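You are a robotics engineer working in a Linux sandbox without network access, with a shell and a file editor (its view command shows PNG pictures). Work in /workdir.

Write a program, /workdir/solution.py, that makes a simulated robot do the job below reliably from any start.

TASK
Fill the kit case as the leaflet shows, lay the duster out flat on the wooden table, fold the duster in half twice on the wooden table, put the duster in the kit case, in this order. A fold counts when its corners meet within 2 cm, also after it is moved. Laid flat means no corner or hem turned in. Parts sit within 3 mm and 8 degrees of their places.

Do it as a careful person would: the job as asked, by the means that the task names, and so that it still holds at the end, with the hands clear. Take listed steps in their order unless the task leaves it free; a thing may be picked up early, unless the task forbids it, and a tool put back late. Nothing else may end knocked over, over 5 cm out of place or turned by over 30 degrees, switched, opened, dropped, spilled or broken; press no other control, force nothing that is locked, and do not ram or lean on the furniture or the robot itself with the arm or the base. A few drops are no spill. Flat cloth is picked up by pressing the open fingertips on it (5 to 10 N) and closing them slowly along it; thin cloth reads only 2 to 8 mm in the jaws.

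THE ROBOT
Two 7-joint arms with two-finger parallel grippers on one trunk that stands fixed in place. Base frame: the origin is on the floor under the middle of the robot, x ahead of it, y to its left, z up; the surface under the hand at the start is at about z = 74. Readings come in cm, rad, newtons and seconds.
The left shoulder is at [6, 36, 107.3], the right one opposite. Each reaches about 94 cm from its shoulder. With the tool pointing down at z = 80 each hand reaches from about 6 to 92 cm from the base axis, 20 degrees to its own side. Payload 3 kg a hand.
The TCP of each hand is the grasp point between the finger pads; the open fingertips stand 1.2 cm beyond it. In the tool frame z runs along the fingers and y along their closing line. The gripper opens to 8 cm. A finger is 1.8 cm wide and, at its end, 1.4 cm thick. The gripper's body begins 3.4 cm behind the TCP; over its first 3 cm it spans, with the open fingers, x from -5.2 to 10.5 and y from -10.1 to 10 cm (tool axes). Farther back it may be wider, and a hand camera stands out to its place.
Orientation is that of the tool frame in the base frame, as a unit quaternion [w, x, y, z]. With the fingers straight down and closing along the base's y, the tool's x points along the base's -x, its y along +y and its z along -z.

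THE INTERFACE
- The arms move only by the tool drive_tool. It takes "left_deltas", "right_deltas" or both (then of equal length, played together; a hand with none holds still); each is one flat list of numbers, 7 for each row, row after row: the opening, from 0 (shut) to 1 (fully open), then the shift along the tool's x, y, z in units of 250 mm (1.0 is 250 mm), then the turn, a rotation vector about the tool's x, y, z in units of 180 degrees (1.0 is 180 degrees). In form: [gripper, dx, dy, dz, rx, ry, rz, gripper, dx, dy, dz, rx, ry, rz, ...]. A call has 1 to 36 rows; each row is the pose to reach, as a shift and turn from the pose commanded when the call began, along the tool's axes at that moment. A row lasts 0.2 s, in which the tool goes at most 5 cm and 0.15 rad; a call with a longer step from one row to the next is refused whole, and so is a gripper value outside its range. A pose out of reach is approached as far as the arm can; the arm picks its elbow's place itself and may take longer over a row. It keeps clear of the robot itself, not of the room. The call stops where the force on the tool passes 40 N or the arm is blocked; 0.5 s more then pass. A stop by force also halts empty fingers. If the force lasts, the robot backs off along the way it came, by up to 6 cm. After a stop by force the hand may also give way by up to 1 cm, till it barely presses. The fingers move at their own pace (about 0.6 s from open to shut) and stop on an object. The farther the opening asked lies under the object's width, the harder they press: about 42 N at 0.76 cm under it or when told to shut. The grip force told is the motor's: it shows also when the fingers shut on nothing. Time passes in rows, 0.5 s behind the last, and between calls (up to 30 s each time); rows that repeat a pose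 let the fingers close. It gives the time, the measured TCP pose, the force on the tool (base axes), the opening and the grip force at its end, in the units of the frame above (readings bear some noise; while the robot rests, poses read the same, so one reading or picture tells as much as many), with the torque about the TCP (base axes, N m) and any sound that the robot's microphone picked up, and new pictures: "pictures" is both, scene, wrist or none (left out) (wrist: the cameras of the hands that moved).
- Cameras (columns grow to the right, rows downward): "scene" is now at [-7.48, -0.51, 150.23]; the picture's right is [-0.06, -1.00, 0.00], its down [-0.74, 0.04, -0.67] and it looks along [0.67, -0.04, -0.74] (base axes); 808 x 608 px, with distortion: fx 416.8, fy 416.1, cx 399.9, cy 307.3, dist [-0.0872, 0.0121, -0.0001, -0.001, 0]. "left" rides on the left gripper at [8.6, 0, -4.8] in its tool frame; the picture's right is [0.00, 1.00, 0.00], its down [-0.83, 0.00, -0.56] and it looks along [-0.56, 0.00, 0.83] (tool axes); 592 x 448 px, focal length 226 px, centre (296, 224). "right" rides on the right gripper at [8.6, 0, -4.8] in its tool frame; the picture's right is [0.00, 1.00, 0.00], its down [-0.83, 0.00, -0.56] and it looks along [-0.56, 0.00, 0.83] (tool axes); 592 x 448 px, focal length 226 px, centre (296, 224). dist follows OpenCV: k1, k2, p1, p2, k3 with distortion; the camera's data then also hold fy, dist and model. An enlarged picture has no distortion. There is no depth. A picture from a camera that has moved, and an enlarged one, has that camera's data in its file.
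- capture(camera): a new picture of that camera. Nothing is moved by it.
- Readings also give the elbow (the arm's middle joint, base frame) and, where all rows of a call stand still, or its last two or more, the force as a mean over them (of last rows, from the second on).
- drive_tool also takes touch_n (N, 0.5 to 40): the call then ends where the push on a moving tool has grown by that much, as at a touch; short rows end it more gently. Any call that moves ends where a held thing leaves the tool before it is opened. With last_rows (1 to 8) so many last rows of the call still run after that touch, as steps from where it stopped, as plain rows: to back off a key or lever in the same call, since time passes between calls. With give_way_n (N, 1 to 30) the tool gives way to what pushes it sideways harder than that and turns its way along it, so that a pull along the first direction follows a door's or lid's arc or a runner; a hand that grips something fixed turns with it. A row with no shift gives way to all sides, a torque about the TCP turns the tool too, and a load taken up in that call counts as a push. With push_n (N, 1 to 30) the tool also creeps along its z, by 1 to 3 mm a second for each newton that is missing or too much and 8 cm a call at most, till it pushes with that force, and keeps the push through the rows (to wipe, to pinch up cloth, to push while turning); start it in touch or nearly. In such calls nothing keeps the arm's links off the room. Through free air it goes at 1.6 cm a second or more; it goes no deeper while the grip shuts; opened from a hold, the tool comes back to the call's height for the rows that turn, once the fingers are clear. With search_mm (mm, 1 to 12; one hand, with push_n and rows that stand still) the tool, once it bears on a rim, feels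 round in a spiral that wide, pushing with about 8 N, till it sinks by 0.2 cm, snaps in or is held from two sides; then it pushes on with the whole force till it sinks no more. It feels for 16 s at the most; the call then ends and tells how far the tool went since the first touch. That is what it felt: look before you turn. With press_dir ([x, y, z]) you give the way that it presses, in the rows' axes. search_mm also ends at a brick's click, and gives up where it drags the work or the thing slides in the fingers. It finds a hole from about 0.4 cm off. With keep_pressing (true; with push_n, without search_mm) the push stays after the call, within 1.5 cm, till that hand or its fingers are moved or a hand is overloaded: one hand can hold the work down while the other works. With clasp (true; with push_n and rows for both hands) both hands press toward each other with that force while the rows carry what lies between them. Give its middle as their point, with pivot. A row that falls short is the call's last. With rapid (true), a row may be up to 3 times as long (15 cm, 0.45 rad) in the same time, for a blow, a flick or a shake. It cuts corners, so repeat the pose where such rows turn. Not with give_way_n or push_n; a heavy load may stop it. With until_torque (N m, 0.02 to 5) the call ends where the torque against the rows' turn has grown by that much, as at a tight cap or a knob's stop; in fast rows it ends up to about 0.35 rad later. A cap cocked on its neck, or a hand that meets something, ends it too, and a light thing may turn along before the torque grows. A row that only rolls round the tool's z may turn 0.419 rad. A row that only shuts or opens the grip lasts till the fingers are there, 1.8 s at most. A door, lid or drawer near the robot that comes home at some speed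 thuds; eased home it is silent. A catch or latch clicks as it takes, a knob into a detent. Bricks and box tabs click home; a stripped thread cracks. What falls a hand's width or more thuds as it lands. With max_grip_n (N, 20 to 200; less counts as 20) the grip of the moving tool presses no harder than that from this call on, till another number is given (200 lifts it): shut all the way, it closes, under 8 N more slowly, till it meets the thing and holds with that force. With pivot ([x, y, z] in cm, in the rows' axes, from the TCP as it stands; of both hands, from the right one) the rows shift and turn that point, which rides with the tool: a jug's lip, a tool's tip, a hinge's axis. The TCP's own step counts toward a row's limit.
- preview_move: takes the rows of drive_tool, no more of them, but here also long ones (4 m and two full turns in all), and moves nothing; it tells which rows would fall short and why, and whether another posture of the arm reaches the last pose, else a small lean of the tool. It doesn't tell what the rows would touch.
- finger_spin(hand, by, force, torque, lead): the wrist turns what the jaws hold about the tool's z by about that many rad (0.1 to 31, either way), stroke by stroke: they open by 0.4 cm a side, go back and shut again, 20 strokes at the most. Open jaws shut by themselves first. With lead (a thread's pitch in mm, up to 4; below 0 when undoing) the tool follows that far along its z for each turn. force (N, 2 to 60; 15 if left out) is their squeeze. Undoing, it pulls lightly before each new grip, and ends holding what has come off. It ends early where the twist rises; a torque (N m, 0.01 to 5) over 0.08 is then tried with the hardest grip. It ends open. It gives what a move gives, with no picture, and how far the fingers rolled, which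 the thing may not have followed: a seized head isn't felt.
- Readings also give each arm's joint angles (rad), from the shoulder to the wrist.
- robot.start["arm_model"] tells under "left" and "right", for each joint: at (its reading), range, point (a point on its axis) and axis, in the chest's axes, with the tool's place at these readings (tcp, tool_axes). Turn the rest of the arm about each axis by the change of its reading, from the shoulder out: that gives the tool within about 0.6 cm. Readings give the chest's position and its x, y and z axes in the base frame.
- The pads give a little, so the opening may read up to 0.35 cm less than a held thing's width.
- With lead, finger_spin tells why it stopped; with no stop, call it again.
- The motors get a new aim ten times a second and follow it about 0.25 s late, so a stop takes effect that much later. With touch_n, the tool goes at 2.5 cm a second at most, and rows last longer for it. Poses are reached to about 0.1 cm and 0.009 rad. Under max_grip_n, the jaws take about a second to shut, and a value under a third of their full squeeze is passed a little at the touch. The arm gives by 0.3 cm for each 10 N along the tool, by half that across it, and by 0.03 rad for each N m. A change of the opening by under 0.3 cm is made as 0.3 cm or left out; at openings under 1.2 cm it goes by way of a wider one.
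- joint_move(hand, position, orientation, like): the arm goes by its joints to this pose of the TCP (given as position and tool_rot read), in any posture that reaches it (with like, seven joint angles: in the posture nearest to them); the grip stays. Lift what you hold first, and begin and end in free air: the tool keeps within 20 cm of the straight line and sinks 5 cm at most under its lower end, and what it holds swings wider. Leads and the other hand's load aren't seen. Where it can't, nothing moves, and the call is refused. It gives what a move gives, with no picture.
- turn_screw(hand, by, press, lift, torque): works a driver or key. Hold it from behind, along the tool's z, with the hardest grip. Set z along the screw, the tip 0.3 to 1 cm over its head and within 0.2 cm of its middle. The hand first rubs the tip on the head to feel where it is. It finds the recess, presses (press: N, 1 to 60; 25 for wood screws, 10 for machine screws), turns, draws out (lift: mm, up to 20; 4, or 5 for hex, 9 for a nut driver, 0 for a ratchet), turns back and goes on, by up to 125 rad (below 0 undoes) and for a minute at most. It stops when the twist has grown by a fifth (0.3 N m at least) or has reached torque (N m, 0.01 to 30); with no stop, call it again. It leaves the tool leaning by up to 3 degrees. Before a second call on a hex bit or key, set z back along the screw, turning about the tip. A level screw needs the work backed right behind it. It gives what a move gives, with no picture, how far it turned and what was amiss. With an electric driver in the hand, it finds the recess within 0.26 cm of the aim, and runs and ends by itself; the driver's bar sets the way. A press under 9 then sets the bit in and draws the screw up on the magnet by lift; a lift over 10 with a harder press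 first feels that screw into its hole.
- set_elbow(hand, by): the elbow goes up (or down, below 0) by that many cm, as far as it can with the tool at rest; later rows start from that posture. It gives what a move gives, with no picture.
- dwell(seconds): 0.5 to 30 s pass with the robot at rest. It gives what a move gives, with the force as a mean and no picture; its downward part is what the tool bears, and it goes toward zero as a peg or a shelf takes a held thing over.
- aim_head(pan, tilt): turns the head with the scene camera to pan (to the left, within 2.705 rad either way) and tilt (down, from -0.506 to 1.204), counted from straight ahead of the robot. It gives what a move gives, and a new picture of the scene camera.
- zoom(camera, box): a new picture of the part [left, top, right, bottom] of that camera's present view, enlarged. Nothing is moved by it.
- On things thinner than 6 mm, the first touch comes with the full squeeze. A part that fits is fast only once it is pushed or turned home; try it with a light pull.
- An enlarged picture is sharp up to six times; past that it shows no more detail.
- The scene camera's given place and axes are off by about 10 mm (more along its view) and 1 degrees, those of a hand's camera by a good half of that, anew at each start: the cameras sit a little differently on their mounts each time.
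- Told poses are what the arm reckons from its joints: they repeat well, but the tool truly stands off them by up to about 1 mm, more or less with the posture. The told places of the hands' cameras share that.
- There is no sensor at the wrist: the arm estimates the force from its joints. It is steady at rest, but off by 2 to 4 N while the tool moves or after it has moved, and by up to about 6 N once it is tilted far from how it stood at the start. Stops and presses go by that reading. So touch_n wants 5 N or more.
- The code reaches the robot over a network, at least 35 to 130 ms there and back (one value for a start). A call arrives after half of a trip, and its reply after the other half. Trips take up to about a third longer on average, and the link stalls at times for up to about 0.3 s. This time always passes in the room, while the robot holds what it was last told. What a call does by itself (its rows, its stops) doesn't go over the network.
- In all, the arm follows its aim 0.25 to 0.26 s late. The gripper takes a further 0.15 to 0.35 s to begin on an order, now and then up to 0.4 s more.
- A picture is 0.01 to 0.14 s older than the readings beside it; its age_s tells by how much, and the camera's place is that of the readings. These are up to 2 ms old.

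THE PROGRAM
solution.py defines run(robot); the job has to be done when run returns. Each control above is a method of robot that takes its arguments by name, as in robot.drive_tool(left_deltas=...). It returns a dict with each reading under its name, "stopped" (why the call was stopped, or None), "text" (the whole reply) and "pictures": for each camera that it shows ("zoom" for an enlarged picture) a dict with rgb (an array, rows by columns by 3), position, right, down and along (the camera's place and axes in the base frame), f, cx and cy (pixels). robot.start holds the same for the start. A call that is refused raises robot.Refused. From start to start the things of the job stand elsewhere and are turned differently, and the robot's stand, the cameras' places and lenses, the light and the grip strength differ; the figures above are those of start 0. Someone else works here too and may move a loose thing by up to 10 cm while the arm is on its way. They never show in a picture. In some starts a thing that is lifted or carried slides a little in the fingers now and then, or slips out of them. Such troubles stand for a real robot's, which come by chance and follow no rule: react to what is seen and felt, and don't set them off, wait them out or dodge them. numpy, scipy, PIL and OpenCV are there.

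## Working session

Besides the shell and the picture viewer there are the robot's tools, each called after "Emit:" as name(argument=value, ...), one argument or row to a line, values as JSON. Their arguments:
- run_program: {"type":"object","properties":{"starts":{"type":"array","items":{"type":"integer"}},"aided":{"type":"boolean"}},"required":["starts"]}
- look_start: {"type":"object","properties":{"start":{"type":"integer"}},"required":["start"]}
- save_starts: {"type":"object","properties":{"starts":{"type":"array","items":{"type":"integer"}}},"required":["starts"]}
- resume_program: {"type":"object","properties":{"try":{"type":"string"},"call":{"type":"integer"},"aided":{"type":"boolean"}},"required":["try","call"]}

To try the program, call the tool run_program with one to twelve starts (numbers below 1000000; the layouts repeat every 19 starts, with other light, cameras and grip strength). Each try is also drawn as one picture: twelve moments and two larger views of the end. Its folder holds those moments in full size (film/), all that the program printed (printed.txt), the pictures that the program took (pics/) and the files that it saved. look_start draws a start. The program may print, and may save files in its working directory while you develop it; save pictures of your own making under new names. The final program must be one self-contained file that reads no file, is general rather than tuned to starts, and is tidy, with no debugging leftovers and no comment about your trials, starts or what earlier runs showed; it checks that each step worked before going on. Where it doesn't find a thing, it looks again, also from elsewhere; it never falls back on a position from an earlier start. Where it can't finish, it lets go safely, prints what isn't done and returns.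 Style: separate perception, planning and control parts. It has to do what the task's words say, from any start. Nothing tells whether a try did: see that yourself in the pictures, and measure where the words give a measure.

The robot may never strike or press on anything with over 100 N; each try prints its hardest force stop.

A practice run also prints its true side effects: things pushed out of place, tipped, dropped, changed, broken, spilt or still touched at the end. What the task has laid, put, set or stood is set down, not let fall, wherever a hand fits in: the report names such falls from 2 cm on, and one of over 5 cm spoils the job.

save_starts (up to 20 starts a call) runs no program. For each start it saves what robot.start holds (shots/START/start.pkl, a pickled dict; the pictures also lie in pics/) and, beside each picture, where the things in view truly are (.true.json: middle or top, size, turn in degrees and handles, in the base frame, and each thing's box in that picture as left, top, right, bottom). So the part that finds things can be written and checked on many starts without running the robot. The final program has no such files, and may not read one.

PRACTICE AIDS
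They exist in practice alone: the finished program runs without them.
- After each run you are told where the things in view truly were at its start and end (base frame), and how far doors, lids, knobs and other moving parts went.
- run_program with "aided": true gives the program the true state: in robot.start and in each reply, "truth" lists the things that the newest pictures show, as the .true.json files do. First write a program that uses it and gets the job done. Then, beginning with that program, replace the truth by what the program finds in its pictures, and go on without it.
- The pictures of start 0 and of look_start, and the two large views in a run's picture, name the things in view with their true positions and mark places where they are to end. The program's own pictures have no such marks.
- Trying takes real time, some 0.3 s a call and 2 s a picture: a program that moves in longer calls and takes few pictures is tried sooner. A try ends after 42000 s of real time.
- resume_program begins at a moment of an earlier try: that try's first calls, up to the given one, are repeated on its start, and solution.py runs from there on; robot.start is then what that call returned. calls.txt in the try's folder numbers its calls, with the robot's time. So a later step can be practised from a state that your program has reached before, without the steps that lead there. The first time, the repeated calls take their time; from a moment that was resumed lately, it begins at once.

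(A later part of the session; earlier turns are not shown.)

```bash
cd /workdir; cat src/a_geometry.py src/b_pictures.py src/e_sheet.py src/z_run.py
```

```text
"""Fill the cleaning kit, lay the duster flat, fold it twice and put it in the case.

Lengths are in cm, angles in degrees, and places in the robot's base frame.
The file has four parts: geometry, perception, planning and control.
"""
import contextlib
import copy
import itertools

import cv2
import numpy as np
from scipy import ndimage, optimize, spatial
from scipy.spatial.transform import Rotation

# =====================================================================================
# Geometry
# =====================================================================================

TABLE_Z = 74.0
FINGERTIP = 1.2                      # the fingertips' reach beyond the TCP
HANDS = ("left", "right")
SIDE = {"left": 1.0, "right": -1.0}
UP = np.array([0.0, 0.0, 1.0])


def unit(v):
    v = np.asarray(v, float)
    return v / max(np.linalg.norm(v), 1e-9)


def dist(a, b):
    return float(np.linalg.norm(np.asarray(a, float) - np.asarray(b, float)))


def at(point, z):
    """The point with the same x and y at height z."""
    return np.array([point[0], point[1], z], float)


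def bearing(v):
    return float(np.degrees(np.arctan2(v[1], v[0])))


def heading(angle):
    return np.array([np.cos(np.radians(angle)), np.sin(np.radians(angle))])


def perp(v):
    return np.array([-v[1], v[0]], float)


def wrap(angle, period=360.0):
    return (angle + period / 2) % period - period / 2


def about(axis, angle):
    return Rotation.from_rotvec(unit(axis) * np.radians(angle)).as_matrix()


def turn_between(a, b):
    return Rotation.from_matrix(a.T @ b).as_rotvec()


def continued(before, turn):
    """The rotation vector `turn`, told the long way round if that goes on from `before`."""
    return min(turn, turn - 2 * np.pi * unit(turn), key=lambda other: dist(other, before))


class Pose:
    """The place and attitude of a tool.

    With no pitch and roll the fingers point down and the hand's camera looks toward the
    bearing `yaw`; the fingers close across that bearing. A positive pitch leans the hand
    away from its camera's side, and roll leans it along its closing line.
    """
    DOWN = np.diag([-1.0, 1.0, -1.0])

    def __init__(self, position, yaw=0.0, pitch=0.0, roll=0.0):
        self.position = np.array(position, float)
        self.angles = np.array([yaw, pitch, roll], float)
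        self.yaw = float(yaw)
        self.axes = Rotation.from_euler("ZYX", self.angles, degrees=True).as_matrix() @ self.DOWN

    @staticmethod
    def from_axes(position, axes):
        return Pose(position, *Rotation.from_matrix(axes @ Pose.DOWN).as_euler("ZYX", degrees=True))

    @staticmethod
    def read(reply, hand):
        w, x, y, z = reply[hand + "_tool_rot"]
        return Pose.from_axes(reply[hand + "_position"], Rotation.from_quat([x, y, z, w]).as_matrix())

    def moved_to(self, position):
        return Pose(position, *self.angles)

    def shifted(self, shift):
        return self.moved_to(self.position + shift)

    def raised_to(self, z):
        return self.moved_to(at(self.position, z))

    def turned(self, axis, angle):
        return Pose.from_axes(self.position, about(axis, angle) @ self.axes)

    def toward(self, other, share):
        return Pose(self.position + (other.position - self.position) * share,
                    *(self.angles + (other.angles - self.angles) * share))

    def place(self, local):
        return self.position + np.asarray(local, float) @ self.axes.T


# =====================================================================================
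# Perception
# =====================================================================================

class Picture:
    """A picture free of distortion, with the place and axes of its camera."""

    def __init__(self, rgb, position, axes, f, centre):
        self.rgb, self.position, self.axes, self.f, self.centre = rgb, position, axes, f, centre

    @staticmethod
    def read(data):
        axes = Rotation.from_matrix([data["right"], data["down"], data["along"]]).as_matrix()
        return Picture(np.ascontiguousarray(data["rgb"], np.float32),
                       np.array(data["position"], float), axes, data["f"],
                       np.array([data["cx"], data["cy"]]))

    def remounted(self, mount):
        """The same picture from a camera shifted (cm) and turned (rad) along its own axes."""
        return Picture(self.rgb, self.position + mount[:3] @ self.axes,
                       Rotation.from_rotvec(mount[3:6]).as_matrix() @ self.axes,
                       self.f, self.centre)

    def tinted(self, gains):
        return Picture(self.rgb * np.float32(gains), self.position, self.axes, self.f, self.centre)

    def above_fingers(self):
        """The part of a hand's whole picture that its fingers leave free."""
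        return Picture(self.rgb[:int(0.645 * len(self.rgb))], self.position, self.axes, self.f, self.centre)

    def painted(self, things, colour):
        """The picture with convex things, given by points, painted over."""
        rgb = self.rgb.copy()
        for points in things:
            cv2.fillConvexPoly(rgb, cv2.convexHull(np.int32(self.project(points))), colour.tolist())
        return Picture(rgb, self.position, self.axes, self.f, self.centre)

    @property
    def size(self):
        return np.array(self.rgb.shape[1::-1])

    def project(self, points):
        seen = (np.asarray(points, float) - self.position) @ self.axes.T
        return self.f * seen[..., :2] / np.maximum(seen[..., 2:], 1e-2) + self.centre

    def rays(self, pixels):
        flat = (np.asarray(pixels, float) - self.centre) / self.f
        return np.concatenate([flat, np.ones_like(flat[..., :1])], -1) @ self.axes

    def on_level(self, pixels, z):
        rays = self.rays(pixels)
        return self.position + rays * (z - self.position[2]) / np.minimum(rays[..., 2:], -1e-6)

    def shows(self, pixels, margin=1.0):
        return np.all((pixels > margin) & (pixels < self.size - margin), axis=-1)

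    def sample(self, pixels, image=None):
        where = np.float32(pixels - 0.5)
        return cv2.remap(self.rgb if image is None else image, where[..., 0], where[..., 1],
                         cv2.INTER_LINEAR)

    def box_round(self, points, margin=6):
        pixels = self.project(points)
        low = np.clip(pixels.min(0) - margin, 0, self.size - 16)
        high = np.clip(pixels.max(0) + margin, low + 16, self.size)
        return [int(v) for v in (*low, *high)]


class Plan:
    """A level plane as seen from straight above: rows run along x, columns along y."""

    def __init__(self, picture, low, high, z, cell):
        self.low, self.cell = np.array(low, float), cell
        x, y = np.meshgrid(np.arange(low[0], high[0], cell), np.arange(low[1], high[1], cell),
                           indexing="ij")
        self.places = np.stack([x, y], -1)
        pixels = picture.project(np.stack([x, y, np.full_like(x, z)], -1))
        self.seen = picture.shows(pixels)
        self.rgb = picture.sample(pixels)


def trace_edges(picture, image, points, normals, reach, signed=True):
    """Finds a model's edges in `image`, within `reach` cm along their normals.

    With `signed`, only steps that rise along the normal count. Returns for each point the
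    pixel of the edge, the direction across it, the pixels per cm and the step's strength.
    """
    start = picture.project(points)
    along = (picture.project(points + normals * 0.01) - start) / 0.01
    scale = np.linalg.norm(along, axis=1)
    offsets = np.linspace(-reach, reach, 41)
    pixels = start[:, None] + along[:, None] * offsets[None, :, None]
    profile = picture.sample(pixels, image).reshape(len(points), len(offsets), -1)
    blur = np.clip(0.7 / (np.median(scale) * (offsets[1] - offsets[0])), 0.7, 6)
    slope = ndimage.gaussian_filter1d(profile, blur, axis=1, order=1, mode="nearest") * blur
    slope = np.maximum(slope[..., 0], 0) if signed else np.linalg.norm(slope, axis=2)
    best = np.argmax(slope * (1 - 0.4 * (offsets / reach) ** 2), axis=1).clip(1, len(offsets) - 2)
    before, peak, after = (slope[np.arange(len(points)), best + k] for k in (-1, 0, 1))
    between = np.clip(0.5 * (after - before) / np.maximum(2 * peak - before - after, 1e-6), -1, 1)
    found = offsets[best] + between * (offsets[1] - offsets[0])
    strength = peak * picture.shows(pixels).all(1) * (np.abs(found) < 0.9 * reach)
    return start + along * found[:, None], along / scale[:, None], scale, strength


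def brightness(rgb):
    return rgb.mean(-1)


def blueness(rgb):
    return (rgb[..., 2] - rgb[..., 0]) / (rgb[..., 2] + rgb[..., 0] + 20)


def largest_patch(mask, weight=None):
    labels, count = ndimage.label(mask)
    if count == 0:
        return mask
    sizes = ndimage.sum(mask if weight is None else weight, labels, np.arange(1, count + 1))
    return labels == 1 + np.argmax(sizes)


DUSTER_SIDE = 33.3
OUTLINE_STEP = 0.25


class Tip:
    """A convex corner of the duster's outline; `crisp` if two hems lie flat and meet in it."""

    def __init__(self, index, place, angle, inward, runs=(0.0, 0.0), crisp=False):
        self.index, self.place, self.angle, self.inward = index, place, angle, inward
        self.runs, self.crisp = runs, crisp

    def shifted(self, shift):
        return Tip(self.index, self.place + shift, self.angle, self.inward)


class Sheet:
    """The duster's outline as it is seen from above."""

    def __init__(self, plan, threshold):
        self.low, self.cell = plan.low, plan.cell
        blue = cv2.GaussianBlur(blueness(plan.rgb), (0, 0), 1) * plan.seen
        mask = ndimage.binary_opening(blue > threshold, iterations=2)
        mask = ndimage.binary_fill_holes(largest_patch(mask, blue > 0.33))
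        self.area = mask.sum() * self.cell ** 2
        self.found = self.area > 60
        if not self.found:
            return
        self.middle = plan.places[mask].mean(0)
        self.inside = self.cell * np.where(mask, ndimage.distance_transform_edt(mask) - 0.5,
                                           0.5 - ndimage.distance_transform_edt(~mask))
        self.outline = self.trace(mask)
        self.tips = self.find_tips()

    def trace(self, mask):
        """Evenly spaced points round the mask, counter-clockwise."""
        contours = cv2.findContours(np.uint8(mask), cv2.RETR_EXTERNAL, cv2.CHAIN_APPROX_NONE)[0]
        ring = self.low + self.cell * max(contours, key=len)[:, 0, ::-1]
        if cv2.contourArea(np.float32(ring), True) < 0:
            ring = ring[::-1]
        ring = ndimage.uniform_filter1d(ring, 3, axis=0, mode="wrap")
        way = np.r_[0, np.cumsum(np.linalg.norm(np.diff(ring, axis=0), axis=1))]
        steps = np.arange(0, way[-1], OUTLINE_STEP)
        return np.stack([np.interp(steps, way, ring[:, k]) for k in (0, 1)], 1)

    def depth(self, points):
        """How far points lie inside the outline."""
        cells = (np.asarray(points, float)[..., :2] - self.low) / self.cell
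        return ndimage.map_coordinates(self.inside, np.moveaxis(np.atleast_2d(cells), -1, 0),
                                       order=1, cval=-9.0)

    def stretch(self, first, count):
        return self.outline[(first + np.sign(count) * np.arange(abs(count) + 1)) % len(self.outline)]

    @staticmethod
    def bulge(line):
        """How far a stretch of the outline strays from its chord."""
        return float(np.abs((line - line[0]) @ perp(unit(line[-1] - line[0]))).max())

    def straight_run(self, index, way):
        count = 8
        while count < 150 and self.bulge(self.stretch(index, way * (count + 4))) < 0.8:
            count += 4
        return count * OUTLINE_STEP

    def find_tips(self, span=12):
        ahead, behind = (np.roll(self.outline, k, 0) - self.outline for k in (-span, span))
        angles = np.degrees(np.arctan2(behind[:, 1], behind[:, 0])
                            - np.arctan2(ahead[:, 1], ahead[:, 0])) % 360
        sharpest = ndimage.minimum_filter1d(angles, 2 * span + 1, mode="wrap")
        return [Tip(i, self.outline[i], angles[i], heading(bearing(ahead[i]) + angles[i] / 2),
                    (self.straight_run(i, -1), self.straight_run(i, 1)), self.is_crisp(i))
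                for i in np.flatnonzero((angles == sharpest) & (angles < 140))]

    def is_crisp(self, index):
        sides = [self.stretch(index + 4 * way, 28 * way) for way in (-1, 1)]
        normals = [perp(unit(side[-6:].mean(0) - side[:6].mean(0))) for side in sides]
        across = [side @ normal for side, normal in zip(sides, normals)]
        apex = np.linalg.lstsq(normals, np.mean(across, axis=1), rcond=None)[0]
        return (max(np.abs(values - values.mean()).max() for values in across) < 0.19
                and abs(normals[0] @ normals[1]) < 0.3 and dist(apex, self.outline[index]) < 0.55)

    def tip_near(self, point):
        return min(self.tips, key=lambda tip: dist(tip.place, point[:2]))

    def tip_at(self, index):
        """Any point of the outline, treated as a tip."""
        index %= len(self.outline)
        along = unit(self.stretch(index, 8)[-1] - self.stretch(index, -8)[-1])
        return Tip(index, self.outline[index], 180.0, perp(along))

    def quadrilateral(self):
        """The corners of the four straight lines that most of the outline follows.

        They run counter-clockwise from the far right one.
        """
        box = cv2.boxPoints(cv2.minAreaRect(np.float32(self.outline)))
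        angles = wrap(bearing(box[1] - box[0]), 90) + np.array([0.0, 90, 180, 270])
        offsets = (self.outline @ heading(angles)).max(0)
        for _ in range(3):
            side = (self.outline @ heading(angles) - offsets).argmax(1)
            fit = optimize.least_squares(
                lambda q: np.r_[(self.outline * heading(q[4:][side]).T).sum(1) - q[side],
                                (q[4:] - angles) / 20],
                [*offsets, *angles], loss="soft_l1", f_scale=0.2).x
            offsets, angles = fit[:4], fit[4:]
        return np.array([np.linalg.solve(heading(angles[[k - 1, k]]).T, offsets[[k - 1, k]])
                         for k in range(4)])

    def sides(self):
        corners = self.quadrilateral()
        return np.linalg.norm(corners - np.roll(corners, 1, 0), axis=1)

    def bluntness(self):
        """How far the outline keeps away from a corner of its four sides, at its worst."""
        return float(-self.depth(self.quadrilateral()).min())

    def shortfall(self):
        """How far the outline falls short of the duster's full spread, at its worst."""
        corners = self.quadrilateral()
        rim = np.linspace(corners, np.roll(corners, 1, 0), 20).reshape(-1, 2)
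        return float(max(-self.depth(rim).min(), (DUSTER_SIDE - self.sides().min()) * 0.6))

    def is_half(self):
        """Whether the outline is that of the duster neatly folded once, along the table's edge."""
        return bool(np.abs(self.sides() - [16.5, DUSTER_SIDE] * 2).max() < 1.5 and 525 < self.area < 580)

    def is_quarter(self):
        """Whether the outline is that of the duster neatly folded twice."""
        return bool(np.abs(self.sides() - 16.5).max() < 1.8 and 255 < self.area < 302)


def run(robot):
    place = Workplace(robot)
    jobs = {"filling the kit case": KitWork, "folding the duster and putting it in the case": DusterWork}
    try:
        place.survey()
        for name, work in list(jobs.items()):
            work(place).run()
            del jobs[name]
    except (Unfinished, robot.Refused) as trouble:
        print(f"Not done: {', '.join(jobs)} ({trouble}).")
    place.stand_clear()
```

```bash
cd /workdir; cat src/k_arms.py src/m_place.py; cat dev/full.py dev/work.py dev/build.sh
```

```text
# =====================================================================================
# Control
# =====================================================================================

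class Unfinished(Exception):
    """A part of the job can't be done."""


class Arms:
    """Moves the hands through steps in the base frame and keeps the latest readings."""
    ROWS, ROW_TURN = 36, 7.2

    def __init__(self, robot):
        self.robot = robot
        self.readings = dict(robot.start)
        self.opening = {hand: self.width(hand) for hand in HANDS}
        self.obstacles = []
        self.stopped = None

    def pose(self, hand):
        return unwound(hand, Pose.read(self.readings, hand))

    def poses(self, hands=HANDS):
        return {hand: self.pose(hand) for hand in hands}

    def width(self, hand):
        return self.readings[hand + "_gripper_width"]

    def force(self, hand):
        return np.array(self.readings[hand + "_ft_force"])

    def is_at(self, step):
        return all(dist(self.pose(hand).position, pose.position) < 1.2
                   and np.linalg.norm(turn_between(self.pose(hand).axes, pose.axes)) < 0.06
                   for hand, pose in step.items())

    def deltas(self, rows, openings):
        """The robot's form of steps, each with an opening for every hand."""
        deltas = {}
        for hand, now in self.poses(rows[0]).items():
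            turn, deltas[hand + "_deltas"] = np.zeros(3), []
            for row, opening in zip(rows, openings):
                turn = continued(turn, turn_between(now.axes, row[hand].axes))
                deltas[hand + "_deltas"] += map(float, (
                    np.clip(opening[hand] / FULL_OPENING, 0, 1),
                    *(row[hand].position - now.position) @ now.axes / 25, *turn / np.pi))
        return deltas

    def send(self, rows, openings, **options):
        """Drives through short steps in one call; True unless it is stopped."""
        try:
            self.readings.update(self.robot.drive_tool(pictures="none", **self.deltas(rows, openings), **options))
        except self.robot.Refused as refusal:
            self.stopped = f"refused: {refusal}"
            return False
        self.opening.update(openings[-1])
        self.stopped = self.readings["stopped"]
        return not self.stopped

    def move(self, *steps, pace=4.5, opening=None, **options):
        """Takes the hands through steps, `pace` cm a row; True if they arrive.

        The jaws go to `opening`, which may be a dict with a value for each hand.
        """
        hands = [hand for hand in HANDS if any(hand in step for step in steps)]
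        for hand in hands:
            self.lift_elbow(hand)
        grip = {hand: self.opening[hand] if opening is None else opening for hand in hands}
        if isinstance(opening, dict):
            grip = {hand: opening[hand] for hand in hands}
        rows = interpolated(self.poses(hands), steps, pace, self.ROW_TURN)
        return all(self.follow(rows[first:first + self.ROWS], grip, options) for first in range(0, len(rows), self.ROWS))

    def follow(self, rows, grip, options):
        """Drives through short steps, and takes them up once more where an arm that touches nothing balks."""
        if not self.send(rows, [grip] * len(rows), **options):
            if "blocked" not in self.stopped or any(np.linalg.norm(self.force(hand)) > 10 for hand in grip):
                return False
            now = self.poses(grip)
            reached = np.argmin([sum(dist(row[hand].position, now[hand].position) for hand in grip) for row in rows])
            rest = interpolated(now, rows[reached:], 4.5, self.ROW_TURN)[:self.ROWS]
            if not self.send(rest, [grip] * len(rest), **options):
                return False
        return self.is_at(rows[-1])

    def play(self, rows):
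        """Drives through (step, opening) rows that lie close together; True unless that is stopped."""
        steps, openings = [self.poses(rows[0][0])], []
        for step, opening in rows:
            fine = interpolated(steps[-1], [step], 4.5, self.ROW_TURN)
            steps, openings = steps + fine, openings + [dict.fromkeys(step, opening)] * len(fine)
        return all(self.send(steps[1:][first:first + self.ROWS], openings[first:first + self.ROWS])
                   for first in range(0, len(openings), self.ROWS))

    def can_reach(self, steps):
        """Whether the robot can take the way through these steps."""
        rows = interpolated(self.poses(), steps, 40.0, 70.0)[:self.ROWS]
        try:
            reply = self.robot.preview_move(**self.deltas(rows, [self.opening] * len(rows)))
        except self.robot.Refused:
            return False
        return "fall short" not in reply["text"]

    def can_follow(self, steps):
        """Whether the way through these steps is clear of the room, and the robot can take it."""
        moving = {hand for step in steps for hand in step}
        return all(arms_gap(step) > 0.5 and min(clearance(self.obstacles, step[hand], 0.0) for hand in moving) > 0.2
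                   for step in interpolated(self.poses(), steps, 3.0, 10.0)[1:]) and self.can_reach(steps)

    def travel(self, goal, onward=(), opening=None):
        """Takes hands through free air to a step, one first if need be, provided they can go onward."""
        routes = [[goal]] + [[{hand: goal[hand]}, goal] for hand in goal if len(goal) > 1]
        route = next((route for route in routes if self.can_follow([*route, *onward])), None)
        return route is not None and self.move(*route, opening=opening)

    def lift_elbow(self, hand):
        """Brings an elbow back up that has wandered aside, so that it stays clear of the room."""
        pose = self.pose(hand)
        aside = perp(unit((pose.place([0, 0, -20.7]) - SHOULDER[hand])[:2]))
        if pose.position[2] > 81 and abs((self.readings[hand + "_elbow"] - SHOULDER[hand])[:2] @ aside) > 9:
            with contextlib.suppress(self.robot.Refused):
                self.readings.update(self.robot.set_elbow(hand=hand, by=20))

    def is_tangled(self, hand):
        """Whether the upper arm or the forearm has rolled far from where it is with the elbow up."""
        joints = self.readings[hand + "_joint angles"]
        return max(abs(joints[2]), abs(joints[4])) > 1.2

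    def untangle(self, hand, pose):
        """Takes an arm by its joints to a pose, with the elbow up and the wrist unwound."""
        azimuth = np.radians(bearing(pose.position - SHOULDER[hand])) * -SIDE[hand]
        roll = azimuth + np.radians(unwound(hand, pose).yaw) * SIDE[hand]
        x, y, z, w = Rotation.from_matrix(pose.axes).as_quat()
        with contextlib.suppress(self.robot.Refused):
            self.readings.update(self.robot.joint_move(
                hand=hand, position=pose.position.tolist(), orientation=[w, x, y, z],
                like=[azimuth, -0.5, 0.0, 2.5, 0.0, 1.1, roll]))

    def jaws(self, hands, opening, rows=1, **options):
        """Opens or shuts the fingers, evenly over so many rows."""
        return self.send([self.poses(hands)] * rows,
                         [{hand: self.opening[hand] + (opening - self.opening[hand]) * (k + 1) / rows
                           for hand in hands} for k in range(rows)], **options)

    def shift(self, hands, shift, **options):
        return self.move({hand: self.pose(hand).shifted(shift) for hand in hands}, **options)

    def rise(self, hands, z, **options):
        """Lifts those hands straight up that are lower than z."""
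        low = {hand: leaned_into_reach(hand, pose.raised_to(z)) for hand, pose in self.poses(hands).items()
               if pose.position[2] < z - 0.5}
        return not low or self.move(low, **options)


class Eyes:
    """Takes pictures with the hands' cameras, corrected for their mounts and colour casts."""

    def __init__(self, robot):
        self.robot = robot
        self.mount = {hand: np.zeros(6) for hand in HANDS}
        self.gains = {}

    def corrected(self, hand, data):
        picture = Picture.read(data).remounted(self.mount[hand])
        return picture.tinted(self.gains.setdefault(hand, wood_gains(picture)))

    def look(self, hand):
        return self.corrected(hand, self.robot.capture(camera=hand)["pictures"][hand])

    def enlarge(self, hand, picture, points, margin):
        """An enlarged picture of the points and their surroundings, which the present `picture` shows."""
        around = np.vstack([points + at(heading(angle) * margin * 1.4, 0) for angle in range(45, 360, 90)])
        return self.corrected(hand, self.robot.zoom(camera=hand, box=picture.box_round(around))["pictures"]["zoom"])


class Workplace:
    """The robot at its table: surveys it, and takes the hands about it."""
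    LOOKOUTS = ((40, -34), (52, -18), (50, -48))
    RACK_VIEWS = {"right": ((-4, 2, 94, 0, 10), (-6, -2, 100, 70, 10), (-6, 3, 100, -80, 10)),
                  "left": ((-12, 20, 104, -30, 0), (-8, 24, 108, -90, 0), (-6, 24, 104, -140, 0))}
    CASE_VIEWS = ((6, -6, -90), (-3, -11, 0), (16, -6, -60), (-3, 16, 0), (-12, 0, -90))

    def __init__(self, robot):
        self.arms, self.eyes = Arms(robot), Eyes(robot)
        self.case = self.table = None

    # ---- getting about

    def park(self, hand):
        """A pose in which a hand is out of the other's way and view."""
        if hand == "left":
            return Pose((34, 42, 112))
        return Pose((28, -42 if self.case is None else self.case.middle[1] - 13, 114))

    def make_room_for(self, hand):
        other = HANDS[1 - HANDS.index(hand)]
        if not self.arms.is_at({other: self.park(other)}):
            self.go({other: self.park(other)})

    def go(self, goal, onward=(), opening=None):
        """Takes hands to a step by a free way: directly, from above, or from their parking places."""
        arms = self.arms
        over = {hand: leaned_into_reach(hand, pose.raised_to(max(pose.position[2], 104)))
                for hand, pose in goal.items()}
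        arms.rise(goal, min(88, *(pose.position[2] for pose in goal.values())))
        if arms.travel(goal, onward, opening):
            return True
        for retreat in (False, True):
            arms.rise(goal, 104)
            for hand in goal if retreat else ():
                arms.travel({hand: self.park(hand)})
                arms.untangle(hand, self.park(hand))
            if arms.travel(over, [goal, *onward], opening) and arms.move(goal):
                return True
        return False

    def approach(self, step, opening, height=84):
        """Takes open hands down on a step from above."""
        above, near = ({hand: pose.raised_to(z(pose)) for hand, pose in step.items()}
                       for z in (lambda pose: height, lambda pose: pose.position[2] + 2.5))
        return (self.go(above, [step], opening) and self.arms.move(near, pace=3.0)
                and self.arms.move(step, pace=1.3))

    def hop(self, goal, opening=None):
        """Takes the right hand over the things on the table to a pose; True if it arrives."""
        start, middle = self.arms.pose("right"), self.case.place([-3, -4])
        for height in (94, 104):
            up, down = ([leaned_into_reach("right", higher) for higher in climb(
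                self.table, pose, height - pose.position[2]) if pose.position[2] < height] for pose in (start, goal))
            leaving, coming = (leaned_into_reach("right", pose.moved_to(at(middle, height))) for pose in (start, goal))
            for detour in ([], [leaving], [coming], [leaving, coming]):
                steps = [{"right": pose} for pose in (*up, *detour, *down[::-1], goal)]
                if self.arms.can_follow(steps):
                    return self.arms.move(*steps, opening=opening)
        return False

    def stand_clear(self):
        """Sets down by touch what a hand may still hold, and takes both hands up."""
        arms = self.arms
        for hand in HANDS:
            if arms.opening[hand] == 0 and arms.width(hand) > 0.08:
                arms.move({hand: resting(arms.pose(hand), FULL_OPENING, TABLE_Z + 0.5)}, pace=0.5, touch_n=6)
                arms.jaws([hand], min(arms.width(hand) + 2.5, FULL_OPENING))
        arms.rise(HANDS, 96, pace=2.0)

    # ---- surveying

    def case_views(self):
        """Pictures of the case and its surroundings, from one side after another."""
        for x, y, yaw in self.CASE_VIEWS:
            if self.hop(pulled_into_reach("right", Pose(self.case.place([x, y], 109), yaw, 5)), FULL_OPENING):
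                yield self.eyes.look("right")

    def remeasure_case(self, picture, empty):
        """Takes up the place of the case from a picture; False if that doesn't show it."""
        rough, match = match_outline(picture.above_fingers(), self.case)
        case = match > 0.55 and refine_case(self.eyes.enlarge("right", picture, rough.rack_corners(), 1.0), rough, empty)
        self.case = case or self.case
        return bool(case)

    def find_case(self):
        for x, y in self.LOOKOUTS:
            self.go({"left": self.park("left"), "right": Pose((x, y, 114))})
            case, match = match_rack(self.eyes.look("right"), (x - 5, y - 41), (x + 60, y + 34),
                                     0.25, range(-30, 31, 5))
            if match > 0.7:
                return case
        raise Unfinished("the kit case can't be found")

    def overview(self):
        """Pictures of the whole table from both hands."""
        x, y = self.case.middle
        self.go({"left": Pose((x - 3, y + 45, 116), 0, 5),
                 "right": pulled_into_reach("right", Pose((x, y + 3, 112), 0, 10))})
        return {hand: self.eyes.look(hand) for hand in HANDS}

    def rack_views(self, hand):
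        """Traced pictures of the empty rack from several sides."""
        views = []
        self.make_room_for(hand)
        for x, y, z, yaw, pitch in self.RACK_VIEWS[hand]:
            pose = Pose(self.case.place([ROW_X + x, y], z), yaw, pitch)
            self.arms.move({hand: pulled_into_reach(hand, pose)})
            views.append(self.rack_view(hand, self.eyes.look(hand)))
        return views

    def rack_view(self, hand, picture):
        picture = self.eyes.enlarge(hand, picture, self.case.rack_corners(), 2.0)
        return picture, trace_rack(picture, self.case)

    def survey(self):
        """Finds the case and the table, and how the cameras sit on the hands."""
        for _ in range(3):
            self.eyes.mount = {hand: np.zeros(6) for hand in HANDS}
            self.case = self.find_case()
            overview = self.overview()
            views = {"right": [self.rack_view("right", overview["right"])] + self.rack_views("right"),
                     "left": self.rack_views("left")}
            views = {hand: [view for view in views[hand] if view[1]] for hand in HANDS}
            if len(views["right"]) < 3 or len(views["left"]) < 2:
                continue
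            right, self.case, misfit = calibrate(views["right"], self.case)
            left, _, other_misfit = calibrate(views["left"], self.case, fixed=True)
            self.eyes.mount = {"left": left, "right": right}
            self.table = Table([overview[hand].remounted(self.eyes.mount[hand]) for hand in HANDS])
            if self.table.found and max(misfit, other_misfit) < 0.04:
                self.arms.obstacles = fixtures(self.table) + case_solids(self.case)
                return
        raise Unfinished("the table and the case can't be measured")
LIMIT = 1100
class Trial(Logged):
    def look(s, z=TABLE_Z + 0.2):
        if s.arms.readings['time'] > LIMIT and not s.tag.startswith(('fold', 'stow')): raise Unfinished('time')
        sheet = super().look(z)
        if s.tag.startswith(('fold', 'stow')) and sheet.area < 600:
            hand = 'left' if s.seen_at > s.planner.case_side else 'right'; q = sheet.quadrilateral()
            keep(f'corner{COUNT[0]:02d}', dict(pictures=[raw(s.eyes.enlarge(hand, s.pictures[0], at(q[k], z)[None], 5.0)) for k in ((2, 3) if sheet.area > 400 else (2,))], q=q, z=z, truth=TRUTH.get('duster'), order=s.order, tag=s.tag))
        return sheet
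    def is_stowed(s):
        s.tag = 'stowed'; ok = super().is_stowed(); log('STOWED', ok, s.arms.readings['time']); return ok and not AGAIN
AGAIN = False
real_run = run
KitWork, DusterWork, Workplace = LoggedKit, Trial, LoggedPlace
def run(robot):
    robot = Spy(robot)
    try: real_run(robot); log('END', robot.time)
    except Exception: log(traceback.format_exc()); print('crashed')
    if SHOTS and any(l.startswith(('TAKE False', 'INSERT False', 'ASIDE', 'PLAN None')) for l in open('log.txt')): keep('shots', dict(shots=SHOTS))
def mismatch():
    c = np.array(TRUTH['duster']['own_corners'])
    return np.array([[dist(a, b) for b in c] for a in c])[np.triu_indices(4, 1)].round(1)
def variant_rng(robot):
    return np.random.default_rng(int(robot.start['pictures']['scene']['rgb'][::37, ::41].astype(int).sum()))
class Logged(DusterWork):
    tag = 'x'; order = None
    def sheet_in(s, picture, z, *a):
        s.pictures = getattr(s, 'pictures', [])[-1:] + [picture]
        return super().sheet_in(picture, z, *a)
    def rel(s, tag, fresh=True):
        """own corners in the order FL, NL, NR, FR of the flat duster, from the first"""
        if not TRUTH.get('duster') or s.order is None: return
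        if fresh: s.arms.robot.capture(camera='scene')
        c = np.array(TRUTH['duster']['own_corners'])[s.order]
        log('REL', tag, c[0], (c - c[0])[1:].round(1).tolist(), 'max', mismatch().max(), 'top', TRUTH['duster']['top_z'], [s.arms.width(h) for h in HANDS], 'call', s.arms.robot.n)
    def look(s, z=TABLE_Z + 0.2):
        sheet = super().look(z); t = s.table
        show_sheet(s, sheet, Plan(s.pictures[0], (t.front - 5, t.right), (t.back, t.left), 74.2, .125), s.tag)
        keep(f'look{COUNT[0]:02d}', dict(picture=raw(s.pictures[1]), truth=TRUTH.get('duster'), table=vars(s.table), tag=s.tag, case=(*s.place.case.middle, s.place.case.yaw), mount=s.eyes.mount))
        if s.tag.startswith(('fold', 'stow')): log('FOLDED', s.tag, sheet.sides().round(1), round(sheet.area), 'slant', round(slant_of(sheet.quadrilateral()), 1), sheet.quadrilateral()[2:].round(1).tolist()); s.rel('look', False)
        else: log('  hems', [(round(float(c), 1), a.place.round(1).tolist(), b.place.round(1).tolist()) for c, a, b in sorted(hems(sheet, s.trailing), key=lambda h: h[0])[:3]])
        return sheet
    def pinch(s, pinches, more=0.0):
        mark(s, *[p.pose for p in pinches.values()]); ok = super().pinch(pinches, more)
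        log('PINCH' if ok else 'NOPINCH', s.tag, more, {h: s.arms.width(h) for h in pinches}, [(p.opening, p.push, p.pose.angles.round().astype(int).tolist(), round(wrist_bend(h, p.pose)), s.arms.readings[h + '_joint angles'][5]) for h, p in pinches.items()])
        return ok
    def drag_out(s, *a):
        s.tag = 'drag'; return super().drag_out(*a)
    def smooth(s, sheet):
        s.tag = 'smooth'; log('SMOOTH'); return super().smooth(sheet)
    def stroke(s, presses, shifts, turn=0.0):
        mark(s, *[p.pose for p in presses.values()]); return super().stroke(presses, shifts, turn)
    def spread(s, plan):
        s.tag = 'toward' if plan.way < 0 else 'away'; log('LAY', s.tag, 'turn', round(Pair(poses_of(plan.pinches)).turn), 'takes', len(plan.takes()), 'slack', plan.slack, 'peel', False, {h: a.round().tolist() for h, a in plan.pair.angles.items()})
        return super().spread(plan)
    def lay_by_hem(s, sheet, most):
        s.tag = 'fetch'; return super().lay_by_hem(sheet, most)
    def lay_flat(s):
        s.tag = 'unfold' if s.tag != 'x' else 'x'; return super().lay_flat()
    def first_fold(s, plan):
        s.tag = 'fold1'; log('PLAN fold1', plan.centre)
        if TRUTH.get('duster'):
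            c = np.array(TRUTH['duster']['own_corners'])[:, :2]; s.order = np.argsort([bearing(p - c.mean(0)) % 360 for p in c]); s.rel('flat', False)
        return super().first_fold(plan)
    def second_fold(s):
        s.tag = 'fold2'; ok = super().second_fold(); log('FOLD2', ok); return ok
    def scoop(s, plan):
        ok = super().scoop(plan); log('SCOOP', s.tag, ok, plan.hand, s.arms.width(plan.hand)); s.rel('scooped'); return ok
    def aim(s, plan):
        s.rel('top'); before = plan.near, plan.far; ok = super().aim(plan); log('AIM', ok, *before, '->', plan.near, plan.far); return ok
    def stow(s):
        s.tag = 'stow'; ok = super().stow(); log('STOW', ok); return ok
    def carry(s, steps, pace):
        ok = super().carry(steps, pace)
        if not ok: log('CARRYFAIL')
        elif s.tag.startswith(('fold', 'stow')): s.rel('carried')
        return ok
#!/bin/bash
# build.sh tail.py... : the program's parts plus the harness and an experiment
cd /workdir; cat src/*.py dev/spy.py "$@" > solution.py; python3 -m py_compile solution.py && wc -l solution.py
```

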